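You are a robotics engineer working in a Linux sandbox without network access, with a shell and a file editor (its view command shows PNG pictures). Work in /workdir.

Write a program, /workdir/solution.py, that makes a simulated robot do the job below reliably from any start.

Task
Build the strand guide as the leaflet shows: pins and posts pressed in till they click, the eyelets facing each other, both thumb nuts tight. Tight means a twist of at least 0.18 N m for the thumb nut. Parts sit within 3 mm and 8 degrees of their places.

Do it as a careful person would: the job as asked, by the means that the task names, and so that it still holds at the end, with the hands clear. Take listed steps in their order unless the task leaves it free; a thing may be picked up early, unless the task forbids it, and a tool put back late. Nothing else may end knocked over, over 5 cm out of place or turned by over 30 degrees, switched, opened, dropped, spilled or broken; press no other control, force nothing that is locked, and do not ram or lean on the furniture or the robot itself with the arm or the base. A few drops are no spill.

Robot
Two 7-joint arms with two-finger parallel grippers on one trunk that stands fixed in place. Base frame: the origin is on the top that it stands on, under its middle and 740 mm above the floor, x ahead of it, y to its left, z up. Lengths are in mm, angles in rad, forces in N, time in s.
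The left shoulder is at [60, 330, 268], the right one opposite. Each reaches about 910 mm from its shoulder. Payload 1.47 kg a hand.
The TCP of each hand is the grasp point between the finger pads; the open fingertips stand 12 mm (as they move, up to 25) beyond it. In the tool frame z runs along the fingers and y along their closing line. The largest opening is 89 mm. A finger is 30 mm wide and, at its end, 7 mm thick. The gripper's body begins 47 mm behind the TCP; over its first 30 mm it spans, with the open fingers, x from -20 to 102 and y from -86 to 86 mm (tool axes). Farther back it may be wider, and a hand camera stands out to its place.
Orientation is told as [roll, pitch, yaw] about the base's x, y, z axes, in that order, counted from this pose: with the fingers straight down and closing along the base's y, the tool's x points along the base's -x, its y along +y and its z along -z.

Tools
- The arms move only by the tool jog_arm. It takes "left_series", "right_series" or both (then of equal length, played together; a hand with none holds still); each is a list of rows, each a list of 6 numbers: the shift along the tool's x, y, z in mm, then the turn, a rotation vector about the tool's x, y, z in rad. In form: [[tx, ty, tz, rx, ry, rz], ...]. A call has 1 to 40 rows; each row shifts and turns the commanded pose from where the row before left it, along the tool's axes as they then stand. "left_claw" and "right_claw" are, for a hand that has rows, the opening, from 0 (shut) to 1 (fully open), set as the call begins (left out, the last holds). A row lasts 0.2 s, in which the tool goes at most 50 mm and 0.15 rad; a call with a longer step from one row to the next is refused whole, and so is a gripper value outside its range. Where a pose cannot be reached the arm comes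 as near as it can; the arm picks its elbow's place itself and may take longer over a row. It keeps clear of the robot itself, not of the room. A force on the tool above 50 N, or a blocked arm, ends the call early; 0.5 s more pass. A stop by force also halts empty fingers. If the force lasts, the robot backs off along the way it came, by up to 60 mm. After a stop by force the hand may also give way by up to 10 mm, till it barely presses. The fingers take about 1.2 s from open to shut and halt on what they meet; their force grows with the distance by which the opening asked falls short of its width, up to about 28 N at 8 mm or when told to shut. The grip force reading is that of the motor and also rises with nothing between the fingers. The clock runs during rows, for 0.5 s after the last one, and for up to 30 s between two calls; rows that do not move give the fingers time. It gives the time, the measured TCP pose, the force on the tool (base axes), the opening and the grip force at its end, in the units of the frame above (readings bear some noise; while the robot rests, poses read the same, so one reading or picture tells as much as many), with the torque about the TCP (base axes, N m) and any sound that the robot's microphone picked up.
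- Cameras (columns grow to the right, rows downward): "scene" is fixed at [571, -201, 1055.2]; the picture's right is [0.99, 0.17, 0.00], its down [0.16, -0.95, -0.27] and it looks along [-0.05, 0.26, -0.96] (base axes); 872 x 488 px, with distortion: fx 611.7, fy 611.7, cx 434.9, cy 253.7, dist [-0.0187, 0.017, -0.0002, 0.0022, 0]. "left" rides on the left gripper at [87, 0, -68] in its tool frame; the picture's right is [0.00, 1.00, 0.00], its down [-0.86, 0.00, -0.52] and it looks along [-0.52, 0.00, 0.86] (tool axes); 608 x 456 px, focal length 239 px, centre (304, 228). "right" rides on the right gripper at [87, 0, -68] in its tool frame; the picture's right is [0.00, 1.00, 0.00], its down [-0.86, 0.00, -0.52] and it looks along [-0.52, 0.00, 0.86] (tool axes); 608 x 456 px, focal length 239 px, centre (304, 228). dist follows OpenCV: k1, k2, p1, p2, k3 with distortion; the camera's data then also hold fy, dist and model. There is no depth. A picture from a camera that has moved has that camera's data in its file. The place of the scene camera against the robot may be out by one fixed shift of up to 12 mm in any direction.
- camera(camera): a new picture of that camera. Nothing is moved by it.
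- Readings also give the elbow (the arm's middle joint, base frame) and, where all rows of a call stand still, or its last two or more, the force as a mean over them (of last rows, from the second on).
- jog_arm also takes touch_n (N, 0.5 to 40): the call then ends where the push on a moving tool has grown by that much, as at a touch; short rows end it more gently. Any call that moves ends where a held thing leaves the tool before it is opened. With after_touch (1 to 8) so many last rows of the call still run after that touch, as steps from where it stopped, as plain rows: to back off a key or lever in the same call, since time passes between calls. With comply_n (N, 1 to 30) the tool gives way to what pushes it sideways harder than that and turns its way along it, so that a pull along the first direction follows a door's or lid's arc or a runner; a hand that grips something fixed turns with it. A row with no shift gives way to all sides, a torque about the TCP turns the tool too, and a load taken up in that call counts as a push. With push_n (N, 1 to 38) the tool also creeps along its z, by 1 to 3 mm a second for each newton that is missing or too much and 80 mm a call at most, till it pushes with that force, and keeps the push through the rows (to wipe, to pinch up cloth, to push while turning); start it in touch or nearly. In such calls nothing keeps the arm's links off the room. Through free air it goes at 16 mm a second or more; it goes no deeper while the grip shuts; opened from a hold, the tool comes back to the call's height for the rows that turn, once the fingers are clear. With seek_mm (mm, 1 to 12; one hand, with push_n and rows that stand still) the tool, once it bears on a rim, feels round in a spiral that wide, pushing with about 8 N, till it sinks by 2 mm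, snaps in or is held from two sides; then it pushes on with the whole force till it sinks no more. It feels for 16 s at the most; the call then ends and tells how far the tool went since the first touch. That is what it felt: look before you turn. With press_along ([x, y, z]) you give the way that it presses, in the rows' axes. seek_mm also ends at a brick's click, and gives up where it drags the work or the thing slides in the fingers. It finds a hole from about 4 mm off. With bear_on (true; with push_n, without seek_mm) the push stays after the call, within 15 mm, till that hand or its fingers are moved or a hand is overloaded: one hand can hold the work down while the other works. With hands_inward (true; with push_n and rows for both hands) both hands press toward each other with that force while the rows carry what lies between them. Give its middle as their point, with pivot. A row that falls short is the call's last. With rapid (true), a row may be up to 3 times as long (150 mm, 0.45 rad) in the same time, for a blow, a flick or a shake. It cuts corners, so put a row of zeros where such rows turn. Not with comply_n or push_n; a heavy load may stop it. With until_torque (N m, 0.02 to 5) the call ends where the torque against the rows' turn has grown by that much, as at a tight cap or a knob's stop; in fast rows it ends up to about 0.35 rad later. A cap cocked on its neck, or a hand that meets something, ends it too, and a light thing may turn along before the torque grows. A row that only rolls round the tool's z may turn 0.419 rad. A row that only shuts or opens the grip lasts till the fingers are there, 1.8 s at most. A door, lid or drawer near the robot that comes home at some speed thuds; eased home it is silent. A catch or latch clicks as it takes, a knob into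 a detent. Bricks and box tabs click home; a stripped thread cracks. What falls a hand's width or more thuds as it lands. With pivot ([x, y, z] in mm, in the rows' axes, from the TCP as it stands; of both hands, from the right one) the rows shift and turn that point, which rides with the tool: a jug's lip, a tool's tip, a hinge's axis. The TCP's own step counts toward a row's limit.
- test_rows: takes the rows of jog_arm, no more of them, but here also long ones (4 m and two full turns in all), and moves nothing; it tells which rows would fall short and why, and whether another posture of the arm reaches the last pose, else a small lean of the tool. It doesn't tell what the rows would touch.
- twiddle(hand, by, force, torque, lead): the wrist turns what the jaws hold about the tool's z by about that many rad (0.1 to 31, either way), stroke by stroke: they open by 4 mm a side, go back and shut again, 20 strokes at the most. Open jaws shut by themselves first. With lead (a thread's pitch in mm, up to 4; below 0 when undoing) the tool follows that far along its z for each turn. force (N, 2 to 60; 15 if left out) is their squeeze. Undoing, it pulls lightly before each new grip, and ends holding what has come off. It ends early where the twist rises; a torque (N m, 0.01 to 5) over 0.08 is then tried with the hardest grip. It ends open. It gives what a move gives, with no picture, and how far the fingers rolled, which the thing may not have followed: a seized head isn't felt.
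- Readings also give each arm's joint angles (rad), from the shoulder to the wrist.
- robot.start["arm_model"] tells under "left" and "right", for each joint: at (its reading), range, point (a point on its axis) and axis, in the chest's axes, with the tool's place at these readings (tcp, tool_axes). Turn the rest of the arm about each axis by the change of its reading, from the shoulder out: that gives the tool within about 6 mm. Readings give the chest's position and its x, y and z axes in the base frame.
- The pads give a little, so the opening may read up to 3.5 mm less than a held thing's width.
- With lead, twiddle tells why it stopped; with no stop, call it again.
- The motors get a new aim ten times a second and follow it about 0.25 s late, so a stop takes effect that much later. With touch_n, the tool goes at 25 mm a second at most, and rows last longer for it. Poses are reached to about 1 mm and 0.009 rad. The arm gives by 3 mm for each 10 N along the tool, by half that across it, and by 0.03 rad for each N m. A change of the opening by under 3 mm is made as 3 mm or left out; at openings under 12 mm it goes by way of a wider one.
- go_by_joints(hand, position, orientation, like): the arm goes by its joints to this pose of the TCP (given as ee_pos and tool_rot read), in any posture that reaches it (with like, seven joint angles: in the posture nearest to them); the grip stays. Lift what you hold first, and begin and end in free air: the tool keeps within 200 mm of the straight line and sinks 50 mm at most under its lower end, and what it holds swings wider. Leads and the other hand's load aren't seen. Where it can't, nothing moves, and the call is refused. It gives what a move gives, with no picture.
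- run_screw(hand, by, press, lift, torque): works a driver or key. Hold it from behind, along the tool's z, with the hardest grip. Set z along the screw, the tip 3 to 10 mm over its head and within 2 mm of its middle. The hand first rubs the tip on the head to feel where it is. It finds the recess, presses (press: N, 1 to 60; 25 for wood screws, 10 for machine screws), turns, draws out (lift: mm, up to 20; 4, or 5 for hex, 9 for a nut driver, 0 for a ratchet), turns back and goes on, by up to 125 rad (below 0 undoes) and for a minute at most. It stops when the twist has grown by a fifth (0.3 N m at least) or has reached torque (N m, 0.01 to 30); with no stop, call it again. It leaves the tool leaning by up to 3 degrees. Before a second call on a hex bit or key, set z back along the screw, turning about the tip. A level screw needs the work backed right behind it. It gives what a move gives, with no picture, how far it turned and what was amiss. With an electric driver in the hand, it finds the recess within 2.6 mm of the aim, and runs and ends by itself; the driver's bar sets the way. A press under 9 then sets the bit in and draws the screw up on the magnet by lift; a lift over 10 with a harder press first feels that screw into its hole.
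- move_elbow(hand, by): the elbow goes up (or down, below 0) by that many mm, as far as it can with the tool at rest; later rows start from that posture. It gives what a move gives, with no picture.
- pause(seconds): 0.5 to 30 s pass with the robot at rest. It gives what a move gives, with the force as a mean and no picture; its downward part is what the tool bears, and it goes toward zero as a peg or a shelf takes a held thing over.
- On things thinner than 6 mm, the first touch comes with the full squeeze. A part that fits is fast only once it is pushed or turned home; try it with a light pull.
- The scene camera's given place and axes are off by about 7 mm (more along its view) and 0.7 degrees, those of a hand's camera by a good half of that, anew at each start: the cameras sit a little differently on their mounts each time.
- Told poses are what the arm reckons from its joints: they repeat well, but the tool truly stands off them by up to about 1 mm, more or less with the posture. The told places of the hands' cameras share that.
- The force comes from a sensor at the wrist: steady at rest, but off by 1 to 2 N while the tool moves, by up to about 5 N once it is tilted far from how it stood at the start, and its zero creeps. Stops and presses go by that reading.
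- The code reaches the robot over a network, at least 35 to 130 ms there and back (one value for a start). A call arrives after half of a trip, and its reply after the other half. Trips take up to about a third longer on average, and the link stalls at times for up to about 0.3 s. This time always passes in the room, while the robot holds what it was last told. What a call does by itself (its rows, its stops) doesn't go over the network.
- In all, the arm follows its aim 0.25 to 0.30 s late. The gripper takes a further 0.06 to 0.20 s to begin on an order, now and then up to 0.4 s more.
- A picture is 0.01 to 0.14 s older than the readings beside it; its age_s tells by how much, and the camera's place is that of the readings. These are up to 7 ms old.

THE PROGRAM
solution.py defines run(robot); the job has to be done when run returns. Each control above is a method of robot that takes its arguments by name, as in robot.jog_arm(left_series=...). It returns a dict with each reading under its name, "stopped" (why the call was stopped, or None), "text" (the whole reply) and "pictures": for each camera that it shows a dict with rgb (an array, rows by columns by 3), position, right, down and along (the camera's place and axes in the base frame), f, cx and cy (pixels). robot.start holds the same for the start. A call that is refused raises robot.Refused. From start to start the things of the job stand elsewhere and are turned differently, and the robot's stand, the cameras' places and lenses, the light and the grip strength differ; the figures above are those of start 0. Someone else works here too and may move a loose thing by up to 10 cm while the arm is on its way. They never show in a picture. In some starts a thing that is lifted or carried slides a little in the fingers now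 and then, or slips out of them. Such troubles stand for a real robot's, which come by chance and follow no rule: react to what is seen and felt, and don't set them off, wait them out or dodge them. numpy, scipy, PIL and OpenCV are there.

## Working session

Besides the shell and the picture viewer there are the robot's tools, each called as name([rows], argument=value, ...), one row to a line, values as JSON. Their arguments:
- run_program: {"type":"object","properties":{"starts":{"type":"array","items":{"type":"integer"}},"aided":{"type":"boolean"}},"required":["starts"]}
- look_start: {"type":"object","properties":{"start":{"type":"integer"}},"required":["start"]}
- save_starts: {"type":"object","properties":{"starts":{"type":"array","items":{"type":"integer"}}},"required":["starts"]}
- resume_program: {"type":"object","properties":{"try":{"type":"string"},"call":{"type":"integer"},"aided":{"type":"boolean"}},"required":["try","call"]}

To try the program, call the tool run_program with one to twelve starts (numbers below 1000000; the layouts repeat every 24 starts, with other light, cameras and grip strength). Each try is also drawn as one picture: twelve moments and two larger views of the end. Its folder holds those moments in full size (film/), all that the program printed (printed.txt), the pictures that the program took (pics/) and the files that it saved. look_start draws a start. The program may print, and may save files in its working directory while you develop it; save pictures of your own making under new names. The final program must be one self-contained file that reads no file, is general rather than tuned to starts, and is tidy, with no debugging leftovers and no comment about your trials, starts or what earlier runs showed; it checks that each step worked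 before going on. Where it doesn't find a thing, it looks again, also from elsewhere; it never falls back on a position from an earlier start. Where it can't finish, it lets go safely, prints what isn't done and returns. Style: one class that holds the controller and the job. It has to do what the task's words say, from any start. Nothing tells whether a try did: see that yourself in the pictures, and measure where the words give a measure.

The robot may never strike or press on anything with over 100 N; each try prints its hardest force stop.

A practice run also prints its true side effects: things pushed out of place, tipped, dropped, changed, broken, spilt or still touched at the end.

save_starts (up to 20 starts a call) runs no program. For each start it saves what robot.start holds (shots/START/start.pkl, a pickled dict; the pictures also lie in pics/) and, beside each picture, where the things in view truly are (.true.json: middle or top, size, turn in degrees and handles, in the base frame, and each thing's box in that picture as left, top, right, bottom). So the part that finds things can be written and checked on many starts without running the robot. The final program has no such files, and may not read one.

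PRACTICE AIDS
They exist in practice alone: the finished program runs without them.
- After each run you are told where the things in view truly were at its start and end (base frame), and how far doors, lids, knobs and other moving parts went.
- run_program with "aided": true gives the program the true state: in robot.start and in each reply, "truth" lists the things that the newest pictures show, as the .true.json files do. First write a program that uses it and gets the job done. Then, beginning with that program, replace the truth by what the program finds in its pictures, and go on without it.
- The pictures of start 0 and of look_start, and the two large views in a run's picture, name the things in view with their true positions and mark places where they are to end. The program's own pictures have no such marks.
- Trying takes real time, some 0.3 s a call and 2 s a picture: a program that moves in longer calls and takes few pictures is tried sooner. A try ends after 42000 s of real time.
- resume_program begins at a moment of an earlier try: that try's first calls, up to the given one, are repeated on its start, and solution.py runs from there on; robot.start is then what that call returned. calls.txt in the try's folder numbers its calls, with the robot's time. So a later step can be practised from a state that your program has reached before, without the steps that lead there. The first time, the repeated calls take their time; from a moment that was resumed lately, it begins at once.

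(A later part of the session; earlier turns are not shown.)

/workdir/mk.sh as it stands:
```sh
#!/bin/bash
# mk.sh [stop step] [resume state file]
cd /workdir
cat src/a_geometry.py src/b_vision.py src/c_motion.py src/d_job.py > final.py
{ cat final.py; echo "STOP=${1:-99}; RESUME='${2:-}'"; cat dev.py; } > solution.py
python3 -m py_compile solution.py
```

```bash
cd /workdir; sed -n 1,380p src/d_job.py
```

```text
    def use(self, hand, swung=None):
        """Makes this the working hand."""
        self.park(other_hand(hand))
        if swung is not None and swung != self.swung[hand]:
            self.swing(hand)

    # ------------------------------------------------------------ looking

    def look(self, hand):
        picture = self.robot.camera(camera=hand)["pictures"][hand]
        if self.carried:
            self.carried.pose = self.tool(self.carried.hand) @ self.carried.held
        view = make_view(picture, self.tool(hand), self.opening(hand), self.mount[hand])
        view.hand = hand
        return view

    def look_down(self, target, distance, heading=None, liked_lean=0.38):
        """A view of a place from above, by the working hand or the nearer one that gets there."""
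        hands = sorted(HANDS, key=lambda hand: abs(target[1] - self.arms[hand].point[0, 1]))
        for hand in [self.carried.hand] if self.carried else hands:
            self.use(hand)
            if not self.carried and self.opening(hand) < 80:
                self.grip(hand, FULL_OPENING)
            if self.hover(hand, target, distance, heading, liked_lean):
                return self.look(hand)
        raise Trouble("no hand can look at %s" % np.round(target))

    def screens(self, without=None):
        """The things that may stand in the way of a view."""
        return self.things(without) + [self.leaflet] * bool(self.leaflet)

    def block_leaflet(self, view):
        if not self.leaflet:
            return
        corners = LEAFLET_SECTIONS[self.leaflet.kind]
        section = np.linspace(corners, np.roll(corners, 1, 0), 12).reshape(-1, 2)
        points = [(x * LEAFLET_WIDTH, y, z) for x in np.linspace(-0.5, 0.5, 15) for y, z in section]
        cover(view.blocked, view, apply(self.leaflet.pose, np.array(points)), 1)

    def find_bench(self, views):
        """Finds the leaflet, the base and the trays; tells whether all are there."""
        def best(items, least):
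            return sorted((item for item in items if merit(item) > least), key=merit, reverse=True)

        if not self.leaflet:
            found = [item for kind in LEAFLET_SECTIONS
                     for item in find_large(views, kind, 0, (350, 100), 300)]
            self.leaflet = next(iter(best(found, 0.5)), None)
        for view in views:
            self.block_leaflet(view)
        self.base, self.trays = None, []
        screens = self.screens()
        found = find_large(views, "base", 0, (450, 0), 350, 3, screens)
        self.base = next(iter(best(found, 0.42)), None)
        found = find_large(views, "tray", 0, (500, 0), 520, 6, screens)
        self.trays = best([item for item in found if item.fit > 0.28], 0.42)[:2]
        return self.leaflet and self.base and len(self.trays) == 2

    def survey(self):
        """Finds everything, and gauges both hand cameras on the empty base."""
        for hand in HANDS:
            self.shift(hand, UP * max(0, 400 - self.tool(hand)[2, 3]))
        views = []
        for hand, target in LOOKOUTS:
            self.use(hand)
            if self.hover(hand, target, 500):
                views.append(self.look(hand))
                if len(views) > 1 and self.find_bench(views):
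                    break
        if not self.base or not self.trays:
            raise Trouble("the base and the trays are not in sight")
        for hand in reversed(HANDS):
            self.gauge(hand)
            for view in views:
                view.pose = view.told @ self.mount[view.hand]
            if self.leaflet:
                fit([view for view in views if view.hand == hand], self.leaflet, (), LEVEL,
                    (7, 5, 3, 2, 1.5))
        for tray in sorted(self.trays, key=lambda item: -item.pose[1, 3]):
            view = self.look_down(tray.pose[:3, 3], 290)
            for found in find_large([view], "tray", 0, tray.pose[:3, 3], 120):
                if found.fit > 0.25:
                    tray.pose = found.pose
            self.take_stock(view, tray.pose[:3, 3], 180)
        for kind in HANDLING:
            self.search(kind)
        for tray, kind in product(self.trays, PRESSED):
            row = np.array([(inv(tray.pose) @ part.pose)[:2, 3] for part in self.loose(kind)])
            row = row[(abs(row) < TRAY_HALF).all(1)] if len(row) else row
            if len(row) > 1:
                spans = np.ptp(row, axis=0)
                rack = (*(row.min(0) + spans / 2), 0, RACK_TOP, *np.where(spans > 30, spans / 2 + 21, 14))
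                tray.solids = tray.solids + [rack]

    def gauge(self, hand):
        """Works out how the hand's camera sits, from views of the base from several sides."""
        self.use(hand)
        views = []
        for turn, distance in ((-1.6, 280), (0.0, 230), (-1.6, 190), (3.1, 230)):
            middle = self.base.pose[:3, 3]
            if self.hover(hand, middle, distance, yaw_of(self.base.pose) + turn):
                views.append(self.look(hand))
                if len(views) == 1:
                    self.find_base(views[0])
        self.mount[hand], pose = fit_mount(views, self.base.pose)
        self.shift_base(pose)

    def shift_base(self, pose):
        self.base.pose = pose
        for part in self.parts:
            if part.place:
                part.pose = self.seat(part)

    def find_base(self, view):
        """Finds the base in a view although it may have been moved."""
        self.block_leaflet(view)
        found = find_large([view], "base", 0, self.base.pose[:3, 3], 130, 1, self.screens(self.base))
        if not found or found[0].fit < 0.2:
            raise Trouble("the base is not in sight")
        self.shift_base(found[0].pose)

    def track_base(self, view):
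        """Pins the base down from a close view; tells whether it is still about where it was."""
        base = thing("base", self.base.pose)
        base.fit = locate(view, base, self.screens(self.base), 5, 0.03)
        still = norm(base.pose[:3, 3] - self.base.pose[:3, 3]) < 2.5
        if base.fit < (0.3 if still else 0.42):
            return False
        self.shift_base(base.pose)
        return True

    def measure_base(self, hand):
        if not self.track_base(self.look(hand)):
            raise Trouble("the base is not where it was")

    def ground(self, place):
        """The height of the table, a tray's floor or the base at a place."""
        for tray in self.trays:
            if (abs(apply(inv(tray.pose), place[None])[0, :2]) < TRAY_HALF).all():
                return TRAY_FLOOR
        return BASE_TOP if gap_to(self.base, place[None] * (1, 1, 0))[0] < 0 else 0.0

    def loose(self, kind):
        return [part for part in self.parts if part.kind == kind and not part.place]

    def missing(self, kind):
        return sum(k == kind for k, _ in STEPS) - sum(part.kind == kind for part in self.parts)

    def take_stock(self, view, middle, reach):
        """Notes afresh which loose parts stand round a place."""
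        self.parts = [part for part in self.parts if part.place or not in_sight(view, part)
                      or norm(part.pose[:2, 3] - middle[:2]) > reach]
        for kind, (least_fit, least_colour) in LEAST.items():
            if not self.missing(kind):
                continue
            height, screens = HANDLING[kind].waits, self.screens()
            found = (find_large([view], kind, height, middle, reach, 1, screens) if kind == "guard"
                     else find_small(view, kind, height, middle, reach, screens))
            for part in sorted(found, key=merit, reverse=True):
                place = part.pose[:3, 3]
                if (part.fit > least_fit and part.colour > least_colour and self.missing(kind)
                        and all(gap_to(other, place[None])[0] > 2 for other in self.parts)):
                    eye, level = view.pose[:3, 3], self.ground(place)
                    level = height if level == TRAY_FLOOR else level
                    part.pose[:3, 3] += (place - eye) * (level - height) / (height - eye[2])
                    self.parts.append(part)

    def search(self, kind):
        """Looks over the bench from several sides till all parts of a kind are known."""
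        near, dismissed = self.lost_at, []
        places = [item.pose[:3, 3] for item in self.trays + [self.base]]
        if near is not None:
            places = [near] + sorted(places, key=lambda place: norm(place - near))
        for heading, place in product((None, 0.0, 2.1, -2.1), places):
            if not self.missing(kind):
                break
            view = self.look_down(place, 300, heading)
            if near is None:
                self.take_stock(view, place, 230)
            if self.missing(kind):
                self.find_stray(view, kind, place, dismissed)
        self.lost_at = None

    def find_stray(self, view, kind, near, dismissed):
        """Looks closely at what may be a fallen part, till one is found."""
        self.block_leaflet(view)
        eye, guards = view.pose[:3, 3], []
        if kind == "guard":
            for height in (2, 20, 40):
                guards += find_large([view], kind, height, near, 200, 1, self.screens())
            rays = [guard.pose[:3, 3] - eye for guard in sorted(guards, key=merit)[-1:]]
        else:
            rays = odd_spots(view, kind, self.things(), near + 15 * UP, 120, 2)
        for ray in rays:
            spot = near
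            for _ in range(2):
                spot = eye + ray * (self.ground(spot) + 14 - eye[2]) / ray[2]
            if norm(spot - near) < 260 and all(norm(spot - other) > 15 for other in dismissed):
                part = self.inspect(kind, spot, guards)
                if part:
                    return self.adopt(part)
                dismissed.append(spot)

    def inspect(self, kind, spot, guards):
        """How a part of that kind lies at a spot, seen from three sides; None where none does."""
        views = []
        try:
            for heading in (0.0, 2.1, -2.1):
                views.append(self.look_down(spot, 220 if guards else 165, heading, -0.15))
                self.block_leaflet(views[-1])
        except Trouble:
            if len(views) < 2:
                return None
        for tray in self.trays:
            if gap_to(tray, spot[None])[0] < 60:
                fit(views, tray, self.screens(tray), (5, 5, 0, 0, 0, 0.03), (7, 4, 2, 1.5))
        if guards:
            options = [examine_guard(views, guard, self.screens()) for guard in guards]
        else:
            sights = [(view.pose[:3, 3], ray) for view in views
                      for ray in odd_spots(view, kind, self.things(), spot, 25, 1)]
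            options = examine(views, kind, meeting(sights, spot), self.screens())

        def likelihood(item):
            middle, lowest = bounds(item)
            return merit(item) - 0.04 * max(self.ground(middle) - 1.5 - lowest, 0)

        part = max(options, key=likelihood)
        part.hand = views[-1].hand
        return part if part.fit > 0.15 and part.colour > 0.6 else None

    def adopt(self, part):
        """Lists a part that was found again: loose, or fallen onto a free place of its kind."""
        middle, lowest = bounds(part)
        if abs(lowest - self.ground(middle)) < 3:
            part.pose = raised(part.pose, self.ground(middle) - lowest)
        part.stray = True
        for kind, place in STEPS:
            if kind == part.kind and not self.placed(kind, place):
                offset = inv(self.seat(part, place)) @ part.pose
                aligned = kind in ROUND or abs(offset[1, 0]) < 0.15
                if (norm(offset[:2, 3]) < 3 and offset[2, 3] < HANDLING[kind].entered
                        and tilt_of(offset) < 0.15 and aligned):
                    self.seat_part(part, place, False)
        self.parts.append(part)

    # ------------------------------------------------------------ choosing a grasp

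    def seat(self, part, place=None):
        tight = part.kind == "nut" and part.fast
        height = NUT_TIGHT_HEIGHT if tight else HANDLING[part.kind].sits
        return self.base.pose @ frame(*(place or part.place), height)

    def seat_part(self, part, place, clicked):
        part.place = place
        part.fast = clicked if part.kind in PRESSED else part.kind != "nut"
        part.pose = self.seat(part)

    def rate_reach(self, hand, swung, poses, opening, part):
        """The cost of coming down to each of these tool poses from the carrying height."""
        high = poses.copy()
        high[:, 2, 3] = CARRY_HEIGHT
        cost, joints = self.rate(hand, np.vstack([poses, high]), swung, opening, part)
        return cost.reshape(2, -1).max(0), joints[len(poses):]

    def rate_take(self, hand, swung, part, grasps, width, wide):
        """The cost of taking a part in each of these grasps."""
        poses = part.pose @ grasps
        slope = abs(poses[:, 2, 1])
        lowest = apply(poses, finger_points(width))[..., 2].min(1) - self.ground(bounds(part)[0])
        cost = 40 * slope ** 2 + 4 * np.maximum(2 - lowest, 0) + 3 * (swung != self.swung[hand])
        cost += 0.01 * abs(part.pose[1, 3] - self.arms[hand].point[0, 1])
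        for name, yaw in self.tried:
            cost += 2 * (name == hand) + 8 * np.cos(yaw_of(poses) - yaw) ** 8
        fair = (slope < 0.4) & (poses[:, 2, 2] < -0.6) & (lowest > -3)
        cost[~fair] = 1000
        if fair.any():
            cost[fair] += self.rate_reach(hand, swung, poses[fair], wide, part)[0]
            if part.stray:
                tips = apply(poses[fair], finger_points(width))
                room = np.min([gap_to(item, tips).min(1) for item in self.things(part)], 0)
                cost[fair] += 15 * np.maximum(1 - room, 0)
        return cost

    def plan(self, part, place):
        """The cheapest way to take a part and to set it: the hand, its posture and its grasp."""
        handling = HANDLING[part.kind]
        stances = list(product(LEANS, (0, -4, 4) if part.kind == "roller" else (0,)))
        turns = np.array([0, np.pi]) if part.kind == "post" else HEADINGS
        axis = frame(*part.solids[-1][:2])
        grasps = np.vstack([axis @ frame(yaw=turns) @ stance(handling, *s) for s in stances])
        extra = [3 * abs(lean) + 6 * lean ** 2 + 0.1 * abs(offset) for lean, offset in stances]
        options = []
        for hand, swung in POSTURES:
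            cost = self.rate_take(hand, swung, part, grasps, handling.width, handling.wide)
            put = self.rate_reach(hand, swung, self.seat(part, place) @ grasps, handling.loose, part)[0]
            if part.kind != "guard":
                put = np.repeat(put.reshape(len(stances), -1).min(1), len(turns))
            cost += put + np.repeat(extra, len(turns))
            options.append(Record(cost=cost.min(), hand=hand, swung=swung, grasp=grasps[cost.argmin()],
                                  width=handling.width, wide=handling.wide, purpose="set"))
        if handling.foot and tilt_of(part.pose) > 0.6:
            options += self.plan_by_foot(part)
        if handling.foot and part.stray:
            options += self.plan_rescue(part)
        return min(options, key=lambda option: option.cost)

    def plan_by_foot(self, part):
        """Ways to take a fallen part by its foot, so that the other hand can take it over."""
        grasps, shares = foot_grasps(part.kind)
        turns = np.arange(4) * np.pi / 2 if part.kind == "post" else HEADINGS
        grasps = (frame(yaw=turns)[:, None] @ grasps).reshape(-1, 4, 4)
        width = HANDLING[part.kind].foot[2]
        extra = 15 + 12 * (1 - np.tile(shares, len(turns))) + 3 * (grasps[:, 2, 0] > 0)
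        extra += 4 * (1 + (part.pose @ grasps)[:, 2, 2])
        options = []
        for (hand, swung), wide in product(POSTURES, (width + 16, width + 9)):
            cost = self.rate_take(hand, swung, part, grasps, width, wide) + extra - wide / 4 + width / 4
            options.append(Record(cost=cost.min(), hand=hand, swung=swung, grasp=grasps[cost.argmin()],
                                  width=width, wide=wide, purpose="pass"))
        return options

    def plan_rescue(self, part):
        """Ways to pinch a fallen part across its axis or end to end, just to get it free."""
        top, axis = part.solids[-1][3], part.pose[:3, 2]
        bearing = np.arctan2(axis[1], axis[0]) if abs(axis[2]) < 0.98 else yaw_of(part.pose)
        pinches = [(z, 2 * (a if part.kind != "post" else 6), 0)
                   for _, _, bottom, end, a, _ in part.solids
                   for z in np.linspace(bottom + 3, end - 3, 1 + int((end - bottom) / 10))]
        if abs(axis[2]) < 0.25:
            pinches.append((top / 2, top, np.pi / 2))
        stances = list(product((1, -1), (0, 0.35, -0.35, 0.7, -0.7), (6, 3, 0, -3)))
        options = []
        for (z, width, turn), x in product(pinches, (0, 7, -7, 12, -12)):
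            point = apply(part.pose, np.array([[0, 0, z]]))[0]
            grasps = np.array([inv(part.pose) @ frame(*point, bearing + turn + np.arccos(side))
                               @ rigid(leaning(lean), 0) @ frame(side * x, 0, depth - tip_depth(width))
                               for side, lean, depth in stances])
            extra = np.array([6 * abs(lean) + 60 * max(0.25 - depth / width, 0) ** 1.5
                              for _, lean, depth in stances]) + abs(x) / 3 + 24 + 8 * self.rescues
            between = apply(inv(grasps[0]), hull(part.solids))
            wide = max(width, 2 * abs(between[abs(between[:, 0]) < 18, 1]).max(initial=0)) + 10
            for hand, swung in POSTURES:
                cost = self.rate_take(hand, swung, part, grasps, width, wide) + extra
                options.append(Record(cost=cost.min(), hand=hand, swung=swung, width=None, wide=wide,
                                      grasp=grasps[cost.argmin()], purpose="free"))
        return options

    def open_spot(self, near):
        """A place on the bench, in or between the trays, that is clear of everything."""
        grid = np.array(list(product((-60, 0, 60), (-60, 0, 60), (0,))))
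        ends = [apply(tray.pose, grid) for tray in self.trays]
        spots = np.linspace(ends[0], ends[-1], 41).reshape(-1, 3)
        room = np.min([gap_to(item, spots) for item in self.screens(self.carried)], 0)
        return spots[(np.minimum(room, 70) - norm(spots - near, axis=1) / 20).argmax()]

    # ------------------------------------------------------------ taking and setting parts

    def come_over(self, hand, pose):
        high = raised(pose, CARRY_HEIGHT - pose[2, 3])
        if not self.go(hand, high):
            raise Trouble("the hand cannot get over its place")

    def rise(self, hand):
        self.shift(hand, UP * max(0, CARRY_HEIGHT - self.aim[hand][2, 3]), step=20)

    def reach_down(self, hand, pose, height, what):
        """Lowers the open fingers round a part from that height, feeling for what is in the way."""
        self.move(hand, raised(pose, height))
        self.settle(hand, raised(pose, height))
        for _ in range(2):
            if not self.shift(hand, -UP * height / 2, step=5, touch_n=8):
                if self.tool(hand)[2, 3] > pose[2, 3] + 2.5:
                    raise Trouble("the fingers met something beside the %s" % what)
                self.shift(hand, UP)

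    def pick(self, kind, place):
        """Takes a loose part of that kind, in a grasp that suits its place on the base."""
        loose = self.loose(kind)
```

```bash
cd /workdir; sed -n 381,740p src/d_job.py
```

```text
        if not loose:
            raise Trouble("no loose %s is in sight" % kind)
        part = min(loose, key=lambda item: (not item.stray, norm((item.pose - self.base.pose)[:, 3])))
        way = self.plan(part, place)
        hand, level = way.hand, tilt_of(part.pose) < 0.01
        self.tried.append((hand, yaw_of(part.pose @ way.grasp)))
        self.use(hand, way.swung)
        self.grip(hand, way.wide)
        self.come_over(hand, part.pose @ way.grasp)
        self.move(hand, raised(part.pose @ way.grasp, 42), step=25)
        try:
            swivel = 0.06 * (kind not in ROUND)
            if level and locate(self.look(hand), part, self.screens(part), 6, swivel) < 0.25:
                raise Trouble("the %s is not where it was" % kind)
            self.reach_down(hand, part.pose @ way.grasp, 30, kind)
            self.grasp(hand, part, way.width, way.wide)
        except Trouble:
            self.forget(part)
            raise
        part.purpose, part.home = way.purpose, part.pose
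        self.draw_out(hand)
        self.rise(hand)

    def grasp(self, hand, part, width, wide):
        """Shuts the fingers on a part, and notes how it sits in them."""
        self.grip(hand, 0)
        width = width or max(self.opening(hand), 7)
        if not self.holds(hand, width):
            self.grip(hand, wide)
            raise Trouble("the fingers missed the %s" % part.kind)
        part.hand, part.width, self.tried = hand, width, []
        part.held = inv(self.tool(hand)) @ part.pose
        part.held[1, 3] -= apply(part.held, np.array([[*part.solids[-1][:2], 0]]))[0, 1]
        self.carried = part

    def plan_meeting(self, part):
        """The joint angles in which the hand with a part meets the other, and the other's grasp."""
        giver, taker, handling = part.hand, other_hand(part.hand), HANDLING[part.kind]
        spin = 0 if part.kind == "post" else np.arctan2(-part.held[1, 0], part.held[1, 1])
        height = max(0, handling.foot[1] + 3.5 - handling.tips)
        quarters = np.arange(0, 4, 1 if part.kind in ROUND else 2)
        grasps = frame(z=height, yaw=spin + quarters * np.pi / 2) @ stance(handling, 0, 0)
        turns = Rotation.random(1000, random_state=0).as_matrix()
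        poses = np.array([rigid(axes, place) for axes in turns for place in MEETING_PLACES
                          if axes[2, 2] > -0.3])
        cost, joints = self.rate(giver, poses @ inv(part.held), False, part.width, part)
        middles, radii, _ = arm_spheres(self.arms[giver], joints)
        options = []
        for grasp in grasps:
            # Jaws that close across the giver's jaws take out the tilt which those leave.
            total = cost + 0.01 * poses[:, 2, 3] + 14 * abs((part.held @ grasp)[1, 1])
            for back in (frame(z=-90), frame()):
                reach, postures = self.rate(taker, poses @ grasp @ back, False, 50, part, alone=True)
                total = total + reach
            others = arm_spheres(self.arms[taker], postures)[0]
            apart = norm(middles[:, :, None] - others[:, None], axis=-1) - radii - radii[:, None]
            total += 20 * ramp(apart.min((1, 2)), 50, 0) + 50 * (apart.min((1, 2)) < 10)
            options.append(Record(cost=total.min(), joints=joints[total.argmin()], grasp=grasp))
        return min(options, key=lambda option: option.cost)

    def hand_over(self):
        """Passes a part that is held by its foot to the other hand, which takes it upright."""
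        part = self.carried
        giver, taker, handling = part.hand, other_hand(part.hand), HANDLING[part.kind]
        self.park(taker)
        if self.swung["left"]:
            self.swing("left")
            self.park(taker)
        self.grip(taker, handling.wide)
        way = self.plan_meeting(part)
        if not self.follow(giver, way.joints):
            raise Trouble("the hands cannot meet")
        self.call("pause", seconds=0.5)
        part.pose = self.tool(giver) @ part.held
        pose = part.pose @ way.grasp
        if not self.go(taker, pose @ frame(z=-90)):
            raise Trouble("the hands cannot meet")
        self.move(taker, pose @ frame(z=-35), step=15)
        self.settle(taker, pose @ frame(z=-35))
        self.shift(taker, 35 * pose[:3, 2], step=4, touch_n=6)
        if norm(self.tool(taker)[:3, 3] - pose[:3, 3]) > 4:
            raise Trouble("the hands cannot meet")
        wide = part.width + 16
        self.grasp(taker, part, handling.width, handling.wide)
        part.purpose = "set"
        part.home = frame(*part.home[:2, 3], self.ground(part.home[:3, 3]))
        self.grip(giver, wide)
        self.withdraw()
        self.park(giver)

    def withdraw(self):
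        """Takes the hands apart and up from the work."""
        if norm((self.aim["left"] - self.aim["right"])[:, 3]) < 200:
            for hand in sorted(HANDS, key=lambda hand: self.aim[hand][2, 2], reverse=True):
                self.back_off(hand, 70)
        for hand in HANDS:
            self.rise(hand)

    def draw_out(self, hand):
        """Draws the gripped part out from under the leaflet, where that overhangs it."""
        if not self.leaflet:
            return
        x, y, _, top, a, b = self.carried.solids[0]
        rim = apply(self.carried.pose, border(x, y, top, a, b, 5)[0])
        for length in range(0, 101, 10):
            room = gap_to(self.leaflet, rim + length * DIRECTIONS[:, None]).min(1)
            if room.max() > 15:
                break
        if length:
            self.shift(hand, 2.5 * UP)
            self.shift(hand, length * DIRECTIONS[room.argmax()], step=5)

    def put(self, place):
        """Sets the carried part on its place."""
        part = self.carried
        hand, kind, handling = part.hand, part.kind, HANDLING[part.kind]
        turns = frame(yaw={"post": np.array([0, np.pi]), "guard": np.zeros(1)}.get(kind, HEADINGS))
        poses = self.seat(part, place) @ turns @ inv(part.held)
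        cost, joints = self.rate_reach(hand, self.swung[hand], poses, handling.loose, part)
        middle = self.base.pose[:3, 3] - self.base.pose[:3, 1] * 60
        cost += 0.01 * norm(apply(poses, CAMERA_PLACE[None])[:, 0, :2] - middle[:2], axis=1)
        cost += sum(3 * np.cos((yaw_of(poses) - yaw) / 2) ** 16 for _, yaw in self.tried)
        turn = turns[(cost + 0.1 * abs(joints - self.joints(hand)).max(1)).argmin()]

        def goal(height=0.0):
            return raised(self.seat(part, place) @ turn @ inv(part.held), height)

        self.tried.append((hand, yaw_of(goal())))
        self.come_over(hand, goal())
        self.measure_base(hand)
        self.move(hand, goal(handling.travel + 12), step=15)
        self.measure_base(hand)
        if part.stray or len(self.tried) > 1:
            self.sound(hand, goal(handling.travel))
        self.move(hand, goal(handling.travel + 5), step=15)
        self.settle(hand, goal(handling.travel + 5))
        self.feed(hand, goal()[2, 3])
        self.carried, self.tried = None, []
        self.seat_part(part, place, self.clicked)
        self.grip(hand, handling.loose)
        self.rise(hand)

    def sound(self, hand, rim):
        """Feels how low the carried part hangs, by a touch beside the pose that meets the rim."""
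        beside = rim @ frame(y=7)
        self.move(hand, raised(beside, 9))
        if self.shift(hand, -18 * UP, step=2, touch_n=3):
            raise Trouble("the %s does not reach its place" % self.carried.kind)
        lower = self.tool(hand)[2, 3] - beside[2, 3]
        self.carried.held = inv(rim) @ raised(rim @ self.carried.held, -lower)
        self.shift(hand, 5 * UP)

    def feed(self, hand, level):
        """Feels the carried part onto its seat, where the TCP is at that level."""
        kind, zero = self.carried.kind, self.force(hand)

        def enters():
            self.press(hand, zero, 10, level - 3)
            return self.clicked or self.tool(hand)[2, 3] - level < HANDLING[kind].entered

        self.clicked = False
        if not enters():
            self.ease(hand, zero)
            self.call("jog_arm", **{hand + "_series": [[0.0] * 6] * 3}, push_n=10, seek_mm=4,
                      press_along=(-self.aim[hand][2, :3]).tolist())
            self.aim[hand][:3, 3] = self.tool(hand)[:3, 3]
            if not enters():
                self.ease(hand, zero)
                raise Trouble("the %s does not go on" % kind)
        if kind in PRESSED and not self.carried.stray:
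            slanted = kind == "pin" and abs(self.aim[hand][2, 0]) > 0.1
            self.press(hand, zero, 18 if slanted else 38, level - 3)
        self.ease(hand, zero)

    def press(self, hand, zero, most, floor):
        """Lowers the hand till a click, that force or that height.

        A hand that holds a part gives way to the sides; an empty one keeps its line.
        """
        contact, line_ = np.inf, self.tool(hand)[:2, 3]
        for _ in range(30):
            force, place = self.force(hand) - zero, self.tool(hand)[:3, 3]
            if self.clicked or force[2] > most or place[2] < floor + 1:
                break
            if norm(force) < 2.5 and place[2] < contact - 2:
                self.shift(hand, UP * (floor - place[2]), step=2, touch_n=4)
                contact = self.tool(hand)[2, 3]
            else:
                aside = force[:2] / 2.2 if self.carried else line_ - place[:2]
                self.shift(hand, (*aside, -3 if self.carried and most > 10 else -2))

    def ease(self, hand, zero):
        """Gives way till the hand no longer pushes."""
        self.move(hand, rigid(self.aim[hand][:3, :3], self.tool(hand)[:3, 3]))
        for _ in range(6):
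            force = self.force(hand) - zero
            if norm(force) < 3:
                break
            self.shift(hand, force / 3)

    def set_aside(self):
        """Puts the carried part down in the open, or the guard where it was, and lets go of it."""
        part = self.carried
        hand, part.pose = part.hand, part.home
        middle, lowest = bounds(part)
        spot = middle if part.kind == "guard" else self.open_spot(middle)
        poses = (frame(*spot[:2], self.ground(spot), HEADINGS) @ frame(*-middle[:2], -lowest)
                 @ part.pose @ inv(part.held))
        cost = self.rate_reach(hand, self.swung[hand], poses, part.width + 14, part)[0]
        pose = poses[(cost + 2 * abs(HEADINGS)).argmin()]
        self.go(hand, raised(pose, CARRY_HEIGHT - pose[2, 3]))
        self.shift(hand, UP * (pose[2, 3] - 3 - self.aim[hand][2, 3]), step=5, touch_n=4)
        self.lose()
        self.grip(hand, part.width + 14)
        self.rise(hand)

    def confirm(self, part):
        """Checks that a part is seen on its seat, and forgets it where it is not."""
        view = self.look(part.hand)
        for heading in (0.0, 2.0, -2.0):
            seen = thing(part.kind, part.pose)
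            if self.track_base(view):
                seen.pose = part.pose
                seen.fit = locate(view, seen, self.screens(part), 3)
                if (seen.fit > (0.15 if part.kind == "pin" else 0.33)
                        and norm(seen.pose[:3, 3] - part.pose[:3, 3]) < 3):
                    return
            view = self.look_down(part.pose[:3, 3], 200, heading)
        self.forget(part)
        raise Trouble("the %s is not seen on its place" % part.kind)

    # ------------------------------------------------------------ making parts fast

    def push_home(self, part):
        """Presses on the top of a pin or post with the shut fingertips till it clicks."""
        top = part.solids[-1][3] + tip_depth(0)
        poses = frame(z=top, yaw=HEADINGS) @ rigid(leaning(0), 0)
        options = []
        for hand, swung in POSTURES:
            cost = self.rate_reach(hand, swung, part.pose @ poses, 0, part)[0]
            total = cost.min() + 3 * (swung != self.swung[hand]) + (hand != part.hand)
            options.append(Record(cost=total, hand=hand, swung=swung, grasp=poses[cost.argmin()]))
        way = min(options, key=lambda option: option.cost)
        hand = part.hand = way.hand
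        self.use(hand, way.swung)
        self.grip(hand, 0)
        self.come_over(hand, part.pose @ way.grasp)
        self.measure_base(hand)
        pose = part.pose @ way.grasp
        self.move(hand, raised(pose, 15), step=15)
        self.settle(hand, raised(pose, 15))
        zero, self.clicked = self.force(hand), False
        self.press(hand, zero, 42, pose[2, 3] - 3)
        felt = self.clicked or (self.force(hand) - zero)[2] > 20
        part.fast = self.clicked or felt and self.tool(hand)[2, 3] < pose[2, 3] + 1
        self.ease(hand, zero)
        self.rise(hand)
        if not felt:
            self.forget(part)
        if not part.fast:
            raise Trouble("the %s did not click" % part.kind)

    def tighten(self, nut):
        """Runs a nut down its stud till it is tight."""
        handling = HANDLING["nut"]
        upright = frame(z=2, yaw=HEADINGS) @ stance(handling, 0, 0)
        options = []
        for hand, swung in POSTURES:
            cost, joints = self.rate_reach(hand, swung, raised(nut.pose @ upright, -7),
                                           handling.loose, nut)
            for count, toil in ((16, 0), (11, 10), (7, 13), (4, 19), (3, 26)):
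                sweeps = (np.arange(len(HEADINGS))[:, None] - np.arange(count)) % len(HEADINGS)
                total = (cost[sweeps].max(1) + 100 * (np.ptp(joints[sweeps, 6], axis=1) > 3.2)
                         + toil + 3 * (swung != self.swung[hand]) + (hand != nut.hand))
                options.append(Record(cost=total.min(), hand=hand, swung=swung, count=count,
                                      grasp=upright[total.argmin()]))
        way = min(options, key=lambda option: option.cost)
        hand, stroke = way.hand, np.radians(10) * (way.count - 1)
        nut.hand = hand
        self.use(hand, way.swung)
        self.grip(hand, handling.loose)
        self.come_over(hand, nut.pose @ way.grasp)
        self.move(hand, raised(nut.pose @ way.grasp, 28), step=25)
        self.measure_base(hand)
        self.reach_down(hand, nut.pose @ way.grasp, 20, "nut")
        start, by = self.aim[hand], 15.0 if stroke > 2.5 else stroke
        for turned in np.arange(by, 100, by):
            self.spare_leaflet(hand)
            self.call("twiddle", hand=hand, by=float(by), force=15, torque=0.25, lead=PITCH)
            self.aim[hand] = self.tool(hand)
            if "torque" in (self.state["stopped"] or ""):
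                break
            self.move(hand, raised(start, -min(4.5, turned * PITCH / 2 / np.pi)))
        else:
            raise Trouble("the nut does not get tight")
        nut.fast = True
        nut.pose = self.seat(nut)
        self.rise(hand)

    # ------------------------------------------------------------ the job

    def placed(self, kind, place):
        return next((part for part in self.parts if (part.kind, part.place) == (kind, place)), None)

    def install(self, kind, place):
        """Does what is still to be done for one part."""
        self.search(kind)
        if not self.placed(kind, place):
            if not self.carried:
                self.pick(kind, place)
            if self.carried.purpose == "free":
                self.rescues += 1
                self.set_aside()
                raise Trouble("the %s had to be laid in the open first" % kind)
            if self.carried.purpose == "pass":
                self.hand_over()
            self.put(place)
        part = self.placed(kind, place)
        if not part.fast:
            (self.tighten if kind == "nut" else self.push_home)(part)
        self.confirm(part)

    def insist(self, kind, place):
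        """Tries one step several times, looking afresh at the base after each trouble."""
        self.rescues = 0
        for attempt in range(ATTEMPTS):
            try:
                if attempt:
                    self.withdraw()
                    if self.carried and len(self.tried) > 2:
                        self.set_aside()
                    view = self.look_down(self.base.pose[:3, 3], 280)
                    if not self.track_base(view):
                        self.find_base(view)
                return self.install(kind, place)
            except Trouble as trouble:
                print("Setback: %s." % trouble)
        raise Trouble("the %s could not be set" % kind)

    def build(self):
        steps = list(STEPS)
        try:
            self.survey()
            while steps:
                self.insist(*steps[0])
                steps.pop(0)
        except Trouble as trouble:
            print("Stopped: %s. Not done: %s." % (trouble, ", ".join(kind for kind, _ in steps)))
        with suppress(Trouble):
            self.withdraw()
            if self.carried:
                self.set_aside()
        for hand in HANDS:
            self.rise(hand)
            self.park(hand)


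def run(robot):
    StrandGuide(robot).build()
```

```bash
cd /workdir; cat dev.py; cat tmp/dropper.py; cat vt.py
```

```text
# ======== development harness (not part of the final program)
import pickle, os, time, traceback, json
np.set_printoptions(suppress=True, precision=1, linewidth=200)
_NAMES={'axle pin':'pin','grooved roller':'roller','eyelet post':'post','spacer sleeve':'sleeve','roller guard':'guard','thumb nut':'nut','strand guide base':'base'}
class Spy:
    def __init__(s, robot, n0=0):
        s._r=robot; s.n=n0; s.Refused=robot.Refused; s.start=robot.start; s.log=open('log.txt','w',buffering=1); s.truth=None; s.t=0
    def __getattr__(s, name):
        def f(**k):
            s.n+=1
            try: r=getattr(s._r,name)(**k)
            except s.Refused as e:
                s.log.write('%d %s REFUSED %s\n'%(s.n,name,str(e)[:200])); raise
            if name=='camera':
                s.truth=r.get('truth'); os.makedirs('v',exist_ok=True); cv2.imwrite('v/%d.png'%s.n,np.asarray(r['pictures'][k['camera']]['rgb'],np.uint8)[...,::-1]); s.log.write('%d camera %s\n'%(s.n,k['camera'])); return r
            h=k.get('hand') or ('left' if 'left_series' in k else 'right' if 'right_series' in k else getattr(s,'h','left')); s.h=h; s.t=r['time_s']
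            extra=[l for l in r['text'].split('\n') if l and not l.startswith(('left','right','chest','time_s','stop'))]
            o={a.split('_')[0] if 'claw' not in a else 'claw':round(b,2) for a,b in k.items() if a in('touch_n','seek_mm','by') or a.endswith('claw')}
            s.log.write('%d %.0fs %s %s %s %s F%s w%.1f %s %s %s\n'%(s.n,s.t,name[:5],h[0],o or '',np.array(r[h+'_ee_pos']),np.array(r[h+'_ft_force']),r[h+'_gripper_width'],np.round(r[h+'_joint angles'],2).tolist() if name=='go_by_joints' or 'leant' in r['text'] or k.get('touch_n')==8 else '',(r['stopped'] or '').replace('the force on the tool','F').split('; the commanded')[0][:110],' | '.join(extra)[:300]))
            return r
        return f
def _d(it):
    return '%s(%.1f %.1f %.1f %.1f° f%.2f)'%(it.kind,*it.pose[:3,3],np.degrees(yaw_of(it.pose)),getattr(it,'fit',0))
class Dev(StrandGuide):
    def say(s,*a): s.robot.log.write('# '+' '.join(str(x) for x in a)+'\n')
    def true(s,it):
        c=apply(it.pose,np.array([[*(it.solids[0][:2]),(it.solids[0][2]+it.solids[-1][3])/2]]))[0]
        T=[t for t in s.robot.truth or [] if _NAMES.get(t['name'])==it.kind]
        if not T: return ''
        t=min(T,key=lambda t:norm(t['centre']-c)); return 'true-est %s tilt %s yaw %s'%(t['centre']-c,t['tilt'],t['yaw'])
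    def look(s,hand):
        v=StrandGuide.look(s,hand)
        os.makedirs('v',exist_ok=True); getattr(s,'nviews',[]).append(s.robot.n)
        pickle.dump(dict(hand=hand,tool=v.tool,opening=v.opening,mount=s.mount[hand],told=v.told,f=v.f,truth=s.robot.truth,base=s.base,parts=s.parts,trays=s.trays,leaflet=s.leaflet,carried=s.carried,caller=traceback.extract_stack()[-2].name),open('v/%d.pkl'%s.robot.n,'wb'))
        return v
    def gauge(s,hand):
        StrandGuide.gauge(s,hand); m=s.mount[hand]; s.say('mount',hand,m[:3,3],np.degrees(Rotation.from_matrix(m[:3,:3]).as_rotvec()).round(2).tolist(),_d(s.base),s.true(s.base))
    def survey(s):
        if s.base is None:
            StrandGuide.survey(s); s.say('survey',s.leaflet and _d(s.leaflet),*[_d(t) for t in s.things()])
    def track_base(s,view):
        r=StrandGuide.track_base(s,view); s.say('base',r,_d(s.base),s.true(s.base)); return r
    def plan(s,part,*a):
        w=StrandGuide.plan(s,part,*a); T=part.pose@w.grasp
        s.say('plan',_d(part),w.hand,w.swung,'cost %.1f lean %.2f head %.0f'%(w.cost,np.arcsin(T[2,0]),np.degrees(yaw_of(T))),w.purpose); return w
    def inspect(s,kind,spot,guards):
        n=s.robot.n; s.nviews=[]; p=StrandGuide.inspect(s,kind,spot,guards)
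        T=[t for t in s.robot.truth or [] if _NAMES.get(t['name'])==kind and norm(t['centre']-spot)<45]
        t=min(T,key=lambda t:norm(t['centre']-spot)) if T else None
        s.say('stray',kind,spot,p and 'tilt %.0f fit %.2f col %.2f'%(np.degrees(tilt_of(p.pose)),p.fit,p.colour),t and 'true tilt %s'%t['tilt'],t and p and 'err (%.1f %.1f %.1f)'%tuple(bounds(p)[0]-t['centre']))
        s.say('INSPECT',json.dumps([kind,n,s.nviews,spot.tolist(),t and t['centre'],t and t['tilt'],t and t['yaw']])); return p
    def plan_meeting(s,part):
        w=StrandGuide.plan_meeting(s,part); s.say('meet cost %.1f par %.1f'%(w.cost,abs((part.held@w.grasp)[1,1])),np.round(w.joints,2).tolist()); return w
    def feed(s,hand,level,*a):
        s.say('load',_d(s.carried),s.true(s.carried)); s.say('feed level %.1f'%level); return StrandGuide.feed(s,hand,level,*a)
    def confirm(s,part):
        n=s.robot.n; StrandGuide.confirm(s,part); s.say('confirm',_d(part),s.true(part),'AGAIN' if s.robot.n>n+1 else '')
    def insist(s,kind,place):
        k=STEPS.index((kind,place))
        if k<s.skip: return
        s.say('==== step',k,kind,place,'after call',s.robot.n)
        pickle.dump((s.robot.n,k,{a:b for a,b in s.__dict__.items() if a not in('robot','state','skip')}),open('state%d.pkl'%k,'wb'))
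        if k>=STOP: raise Trouble('dev stop')
        StrandGuide.insist(s,kind,place)
_init=Trouble.__init__
def run(robot):
    if RESUME:
        n,k,d=pickle.load(open(RESUME,'rb')); j=Dev.__new__(Dev); j.__dict__.update(d); j.robot=Spy(robot,n); j.state=robot.start; j.skip=k
    else:
        j=Dev(Spy(robot)); j.skip=0
    def init(e,*a): _init(e,*a); j.say('TROUBLE',*a)
    Trouble.__init__=init
    try: j.build()
    except Exception: j.say(traceback.format_exc()); print(traceback.format_exc()[-600:])
    print('t=%.0f calls=%d'%(j.robot.t,j.robot.n))

def put(s,place):
    part=s.carried; k=STEPS.index((part.kind,place)); done=s.__dict__.setdefault('dropped',set())
    if k in DROPS and k not in done:
        done.add(k); h=part.hand; rng=np.random.default_rng(int(s.base.pose[0,3])*100+k)
        a=s.tool(h)[:3,3]; b=s.seat(part,place)[:3,3]; w=a+(b-a)*max(0,rng.uniform(-.4,1))
        lean=rng.uniform(0.1,0.9) if part.kind!='guard' else np.arcsin(s.aim[h][2,0])+rng.uniform(-.1,.1)
        poses=frame(*w[:2],130,HEADINGS)@rigid(leaning(lean),0)
        c,_=s.rate(h,poses,s.swung[h],30,part); c=c+(5*abs(wrap(HEADINGS-yaw_of(s.aim[h]))) if part.kind=='guard' else rng.uniform(0,2,len(c)))
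        s.go(h,poses[c.argmin()]); s.say('dropping',part.kind)
        s.call('jog_arm',**{h+'_series':[[3,4,0,0,0,0]]*4,h+'_claw':1.0})
    StrandGuide.put(s,place)
Dev.put=put
_insist=Dev.insist
def insist(s,kind,place):
    if STEPS.index((kind,place)) in SKIP: return
    _insist(s,kind,place)
Dev.insist=insist
from tools import *
import time,sys
exec(open('/workdir/src/a_geometry.py').read()+open('/workdir/src/b_vision.py').read())
np.set_printoptions(suppress=True,precision=2,linewidth=200)
def V(run,s,n,mount=np.eye(4)):
    p,tool,w=pq(run,s,n)[:3];v=make_view(p,tool,w,mount);v.rgb=p['rgb'];return v
def draw(v,items,scale=1,others=None):
    im=cv2.resize(v.rgb,None,fx=scale,fy=scale,interpolation=cv2.INTER_CUBIC)
    for it in items:
        P,_=outline(v,it,[o for o in (others or []) if o is not it])
        for u in project(v,apply(it.pose,P)): cv2.circle(im,tuple(((u+.5)*scale-.5).round().astype(int).tolist()),1 if scale>1 else 0,(255,0,255),-1)
    return im
def show(it): return '%s(%.0f %.0f %.0f° fit %.2f col %.2f)'%(it.kind,*it.pose[:2,3],np.degrees(yaw_of(it.pose)),getattr(it,'fit',0),getattr(it,'colour',0))
def W(run,s,n):
    d=pickle.load(open(f'/workdir/runs/{run}_start{s}/v/{n}.pkl','rb')); rgb=cv2.imread(f'/workdir/runs/{run}_start{s}/v/{n}.png')[...,::-1].copy()
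    T=d['told']; v=make_view(dict(right=T[:3,0],down=T[:3,1],along=T[:3,2],position=T[:3,3],f=d['f'],cx=304,cy=228,rgb=rgb),d['tool'],d['opening'],d['mount']); v.rgb=rgb; v.d=Record(**d); v.n=n; return v
def calls(run,s): return sorted(int(os.path.basename(f)[:-4]) for f in glob.glob(f'/workdir/runs/{run}_start{s}/v/*.pkl'))
exec(open('/workdir/src/c_motion.py').read()+open('/workdir/src/d_job.py').read())
def J(run,s,k):
    n,k,d=pickle.load(open(f'/workdir/runs/{run}_start{s}/state{k}.pkl','rb')); j=StrandGuide.__new__(StrandGuide); j.__dict__.update(d)
    j.state={h+'_joint angles':[.7,0,-1.02 if h=='left' else .39,1.47,.25,1.49,-.9] for h in HANDS}; j.state['right_joint angles'][0]=-.7
    j.state.update({h+'_gripper_width':88 for h in HANDS}); return j
def callers(run,s): return {c:pickle.load(open(f'/workdir/runs/{run}_start{s}/v/{c}.pkl','rb'))['caller'] for c in calls(run,s)}
```

```bash
cd /workdir; ./mk.sh; cp final.py solution.py; awk '/==== step 10/,/==== step 11/' runs/035_start20/log.txt | cut -c1-200 | head -90
```

```text
# ==== step 10 post (106, 0) after call 494
# plan post(726.4 240.0 5.0 37.1° f0.52) left False cost 5.2 lean -0.20 head -143 set
495 696s go_by r  [ 559.9 -430.4  450. ] F[0.3 0.7 0. ] w43.7 [-0.55, 0.01, 0.24, 1.46, 0.23, 1.49, -0.9]  
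496 697s pause r  [ 560.  -430.4  449.9] F[0.2 0.9 0.1] w43.7   
497 698s jog_a l {'claw': 0.47} [559.8 429.9 449.6] F[-0.2 -0.5  0.9] w42.0   
498 700s go_by l  [724.7 238.7 129.9] F[-0.5 -0.1  0. ] w42.0 [0.16, 0.69, 0.03, 1.39, -0.2, 0.94, -2.21]  
499 702s pause l  [724.4 239.1 130.3] F[-0.4 -0.5  0.3] w42.0   
500 703s jog_a l  [725.1 239.8  89.6] F[-0.1 -0.6  0.4] w42.0   
501 camera left
502 704s jog_a l  [724.3 237.4  77.9] F[ 0.  -0.3  0.1] w42.0   
503 705s jog_a l {'touch': 8} [724.1 237.8  62.3] F[-0.3 -0.7  0.3] w42.0 [0.16, 0.78, 0.03, 1.44, -0.23, 0.8, -2.19]  
504 707s jog_a l {'touch': 8} [724.6 237.   47.7] F[-0.4 -0.5  0.5] w42.0 [0.16, 0.8, 0.02, 1.44, -0.24, 0.77, -2.18]  
505 708s jog_a l {'claw': 0.0} [724.6 237.   47.7] F[-0.2 -0.3  0.4] w26.3   
506 710s jog_a l  [724.  237.  129.8] F[-0.2 -0.4  0. ] w26.3   
507 716s go_by l  [553.8 212.2 129.9] F[-0.5 -0.4 -0.9] w26.3 [0.51, 0.37, -0.05, 1.91, -0.63, 1.14, 2.21]  
508 717s pause l  [553.8 212.4 129.8] F[-0.5 -0.5 -0.9] w26.3   
# dropping post
509 718s jog_a l {'claw': 1.0} [571.2 219.6 136.6] F[-0.7 -0.9 -1.1] w88.8   heard: thud
# TROUBLE the post has left the fingers
510 720s jog_a l  [571.1 219.4 136.6] F[-0.9 -0.6 -0.8] w88.8   
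511 720s jog_a r  [ 559.9 -430.4  449.9] F[0.2 0.7 0.1] w43.7   
512 722s go_by l  [438.   67.6 184.1] F[-0.3 -0.3 -0.4] w88.8 [0.74, 0.17, 0.02, 1.96, -0.34, 1.25, 2.3]  
513 724s pause l  [437.9  67.5 184.1] F[-0.3 -0.5 -0.4] w88.8   
514 camera left
# base True base(443.4 119.6 0.0 54.0° f0.39) true-est [ 0.6 -0.6  0. ] tilt 0 yaw 54.0
515 726s go_by l  [561.3 164.2 204. ] F[-0.3 -0.3 -0.3] w88.8 [0.47, 0.29, 0.0, 1.76, -0.39, 1.23, 2.02]  
516 727s pause l  [561.4 164.3 204. ] F[-0.4 -0.1 -0.3] w88.8   
517 camera left
518 730s go_by l  [491.3  69.8 102.7] F[-0.1  0.3  0.9] w88.8 [0.49, 0.39, 0.02, 1.88, 0.1, 1.05, 0.45]  
519 732s pause l  [491.3  69.7 102.7] F[-0.2  0.1  0.6] w88.8   
520 camera left
521 735s go_by l  [503.3  63.2 102.9] F[-0.2 -0.4  1. ] w88.8 [0.56, 0.23, -0.04, 2.2, 0.22, 0.55, 2.44]  
522 736s pause l  [503.3  63.3 102.7] F[-0.3 -0.3  1. ] w88.8   
523 camera left
524 741s go_by l  [503.3  76.8 102. ] F[-0.5 -0.2  0.2] w88.8 [0.55, 0.31, 0.04, 2.04, -0.3, 0.84, -1.3]  
525 742s pause l  [503.5  76.8 102.1] F[-0.3 -0.6  0.2] w88.8   
526 camera left
# stray post [499.   69.7  14. ] tilt 91 fit 0.58 col 0.96 true tilt 90 err (-2.3 -2.0 0.4)
# INSPECT ["post", 517, [520, 523, 526], [498.96259881114713, 69.69677001183317, 14.0], [499.0, 65.0, 7.0], 90, -149.0]
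# plan post(513.0 73.8 7.3 -7.9° f0.58) left False cost 14.8 lean 0.02 head 29 pass
527 756s jog_a l {'claw': 0.29} [503.4  76.9 102.7] F[-0.3 -0.3 -0.1] w26.3   
528 759s go_by l  [518.5  77.2 130.3] F[0.  0.  0.1] w26.3 [0.52, 0.27, -0.0, 2.0, -0.02, 0.84, 1.03]  
529 760s pause l  [518.7  77.2 130.4] F[-0.1 -0.2  0.2] w26.3   
530 762s jog_a l  [518.9  77.6  70.3] F[-0.5 -0.2  0.6] w26.3   
531 763s jog_a l  [519.   77.5  58.4] F[-0.1 -0.1  0.5] w26.3   
532 764s jog_a l  [517.8  77.4  57.3] F[-0.2 -0.2  0.3] w26.3   
533 765s jog_a l  [519.2  76.8  58.3] F[-0.1 -0.2  0.6] w26.3   
534 766s jog_a l {'touch': 8} [519.1  77.7  43.3] F[0.  0.1 0.9] w26.3 [0.51, 0.43, -0.0, 2.05, -0.02, 0.63, 1.03]  
535 768s jog_a l {'touch': 8} [519.2  77.3  28.2] F[-0.1 -0.8  0.5] w26.3 [0.51, 0.47, -0.0, 2.05, -0.02, 0.59, 1.03]  
536 769s jog_a l {'claw': 0.0} [519.2  77.3  28.2] F[-0.3 -0.4  0.5] w10.1   
537 771s jog_a l  [519.4  77.  130.4] F[0.1 0.2 0.1] w10.1   
538 772s jog_a r {'claw': 0.47} [ 560.2 -430.   450. ] F[0.3 1.  0. ] w43.7   
# meet cost 17.2 par 1.0 [0.38, 0.74, -0.0, 1.27, 0.82, 1.93, 1.19]
539 776s go_by l  [448.5 -27.5 222. ] F[-0.7  0.7  0.3] w10.1 [0.36, 0.74, 0.03, 1.26, 0.81, 1.92, 1.19]  
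540 777s pause l  [448.5 -27.5 222. ] F[-0.8  0.7  0.5] w10.1   
541 782s go_by r  [ 405.4 -105.3  329.2] F[0.3 0.9 0.4] w43.7 [0.36, -0.54, 0.03, 2.41, 0.53, 0.93, 2.71]  
542 783s pause r  [ 405.6 -105.3  329.3] F[0.3 0.8 0.3] w43.7   
543 785s jog_a r  [416.2 -77.5 283.1] F[0.3 0.6 0. ] w43.7   
544 788s jog_a r {'touch': 6} [422.7 -60.4 253.3] F[0.4 0.6 0.7] w43.7   
545 789s jog_a r {'claw': 0.0} [422.8 -60.5 253.2] F[ 0.8 -0.2  0.7] w26.0   
546 790s jog_a l {'claw': 0.29} [448.2 -27.1 221.9] F[-0.8  0.7  0.3] w26.0   
547 792s jog_a l  [503.2   2.9 252.1] F[-1.1  0.5  0.5] w26.0   
548 794s jog_a r  [409.4 -95.6 312.8] F[ 0.2  0.9 -0.1] w26.0   
549 795s jog_a l  [503.    2.7 252.1] F[-1.   0.7  0.4] w26.0   
550 796s jog_a r  [409.3 -95.4 312.6] F[0.3 0.8 0. ] w26.0   
551 799s go_by l  [559.5 430.4 449.2] F[ 0.2 -0.3  0.6] w26.0 [0.58, 0.0, -0.9, 1.47, 0.24, 1.48, -0.91]  
552 800s pause l  [559.5 430.5 449.3] F[ 0.  -0.3  0.6] w26.0   
553 802s go_by r  [459.5  -8.4 312.9] F[-0.9  2.6 -2.7] w0.0 [0.47, 0.12, 0.03, 1.7, 0.41, 1.38, 2.05] stopped (right hand): the held thing left the tool heard: thud, thud
# TROUBLE the post has left the fingers
554 803s jog_a l  [559.7 430.1 449.4] F[-0.2 -0.5  0.8] w26.0   heard: thud
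555 804s jog_a r  [462.6 -11.3 317. ] F[ 0.5  0.8 -0.2] w0.0   heard: thud
556 808s go_by r  [ 559.8 -430.4  450.2] F[0.1 0.8 0.1] w0.0 [-0.26, 0.0, -0.05, 1.47, 0.24, 1.48, -0.9]  
557 810s pause r  [ 559.9 -430.1  450.1] F[0.1 0.9 0. ] w0.0   
558 811s jog_a l {'claw': 1.0} [559.7 430.4 449.4] F[-0.2 -0.6  0.9] w88.5   
559 813s go_by l  [452.4 173.5 184.4] F[0.1 0.1 0.8] w88.5 [0.22, -0.11, -0.02, 2.33, 0.46, 0.96, -1.81]  
560 814s pause l  [452.8 173.8 184.5] F[0.1 0.1 0.9] w88.8   
561 camera left
# base True base(443.7 119.6 0.0 54.1° f0.39) true-est [ 0.3 -0.6  0. ] tilt 0 yaw 54.0
562 817s go_by l  [559.9 429.5 449.4] F[-0.2 -0.7  0.6] w88.8 [0.4, 0.01, -0.71, 1.46, 0.24, 1.49, -0.92]  
563 818s pause l  [559.8 429.6 449.3] F[-0.4 -0.7  0.5] w88.8   
564 820s jog_a r {'claw': 1.0} [ 560.  -430.1  449.8] F[ 0.4  1.  -0.3] w88.5   
565 823s go_by r  [469.  -63.1 204.8] F[0.5 1.  0.2] w88.5 [0.12, 0.02, 0.32, 2.14, 0.45, 0.92, -1.57]  
566 824s pause r  [469.  -63.1 204.8] F[0.4 1.2 0.2] w88.5   
567 camera right
568 826s go_by r  [ 560.9 -428.7  449.2] F[-0.1  0.8 -0.1] w88.5 [-0.24, 0.0, -0.06, 1.47, 0.24, 1.48, -0.9]  
569 827s pause r  [ 560.9 -428.2  449.1] F[0.  1.  0.3] w88.5   
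570 830s go_by l  [453.9 173.7 204.5] F[-0.1  0.4  0.7] w88.8 [0.21, -0.13, -0.01, 2.29, 0.45, 1.02, -1.79]  
571 831s pause l  [453.9 173.6 204.5] F[0.1 0.2 0.5] w88.8   
572 camera left
573 834s go_by l  [560.1 429.3 449. ] F[ 0.2 -0.4  0.5] w88.5 [0.38, 0.01, -0.69, 1.46, 0.24, 1.49, -0.91]  
```

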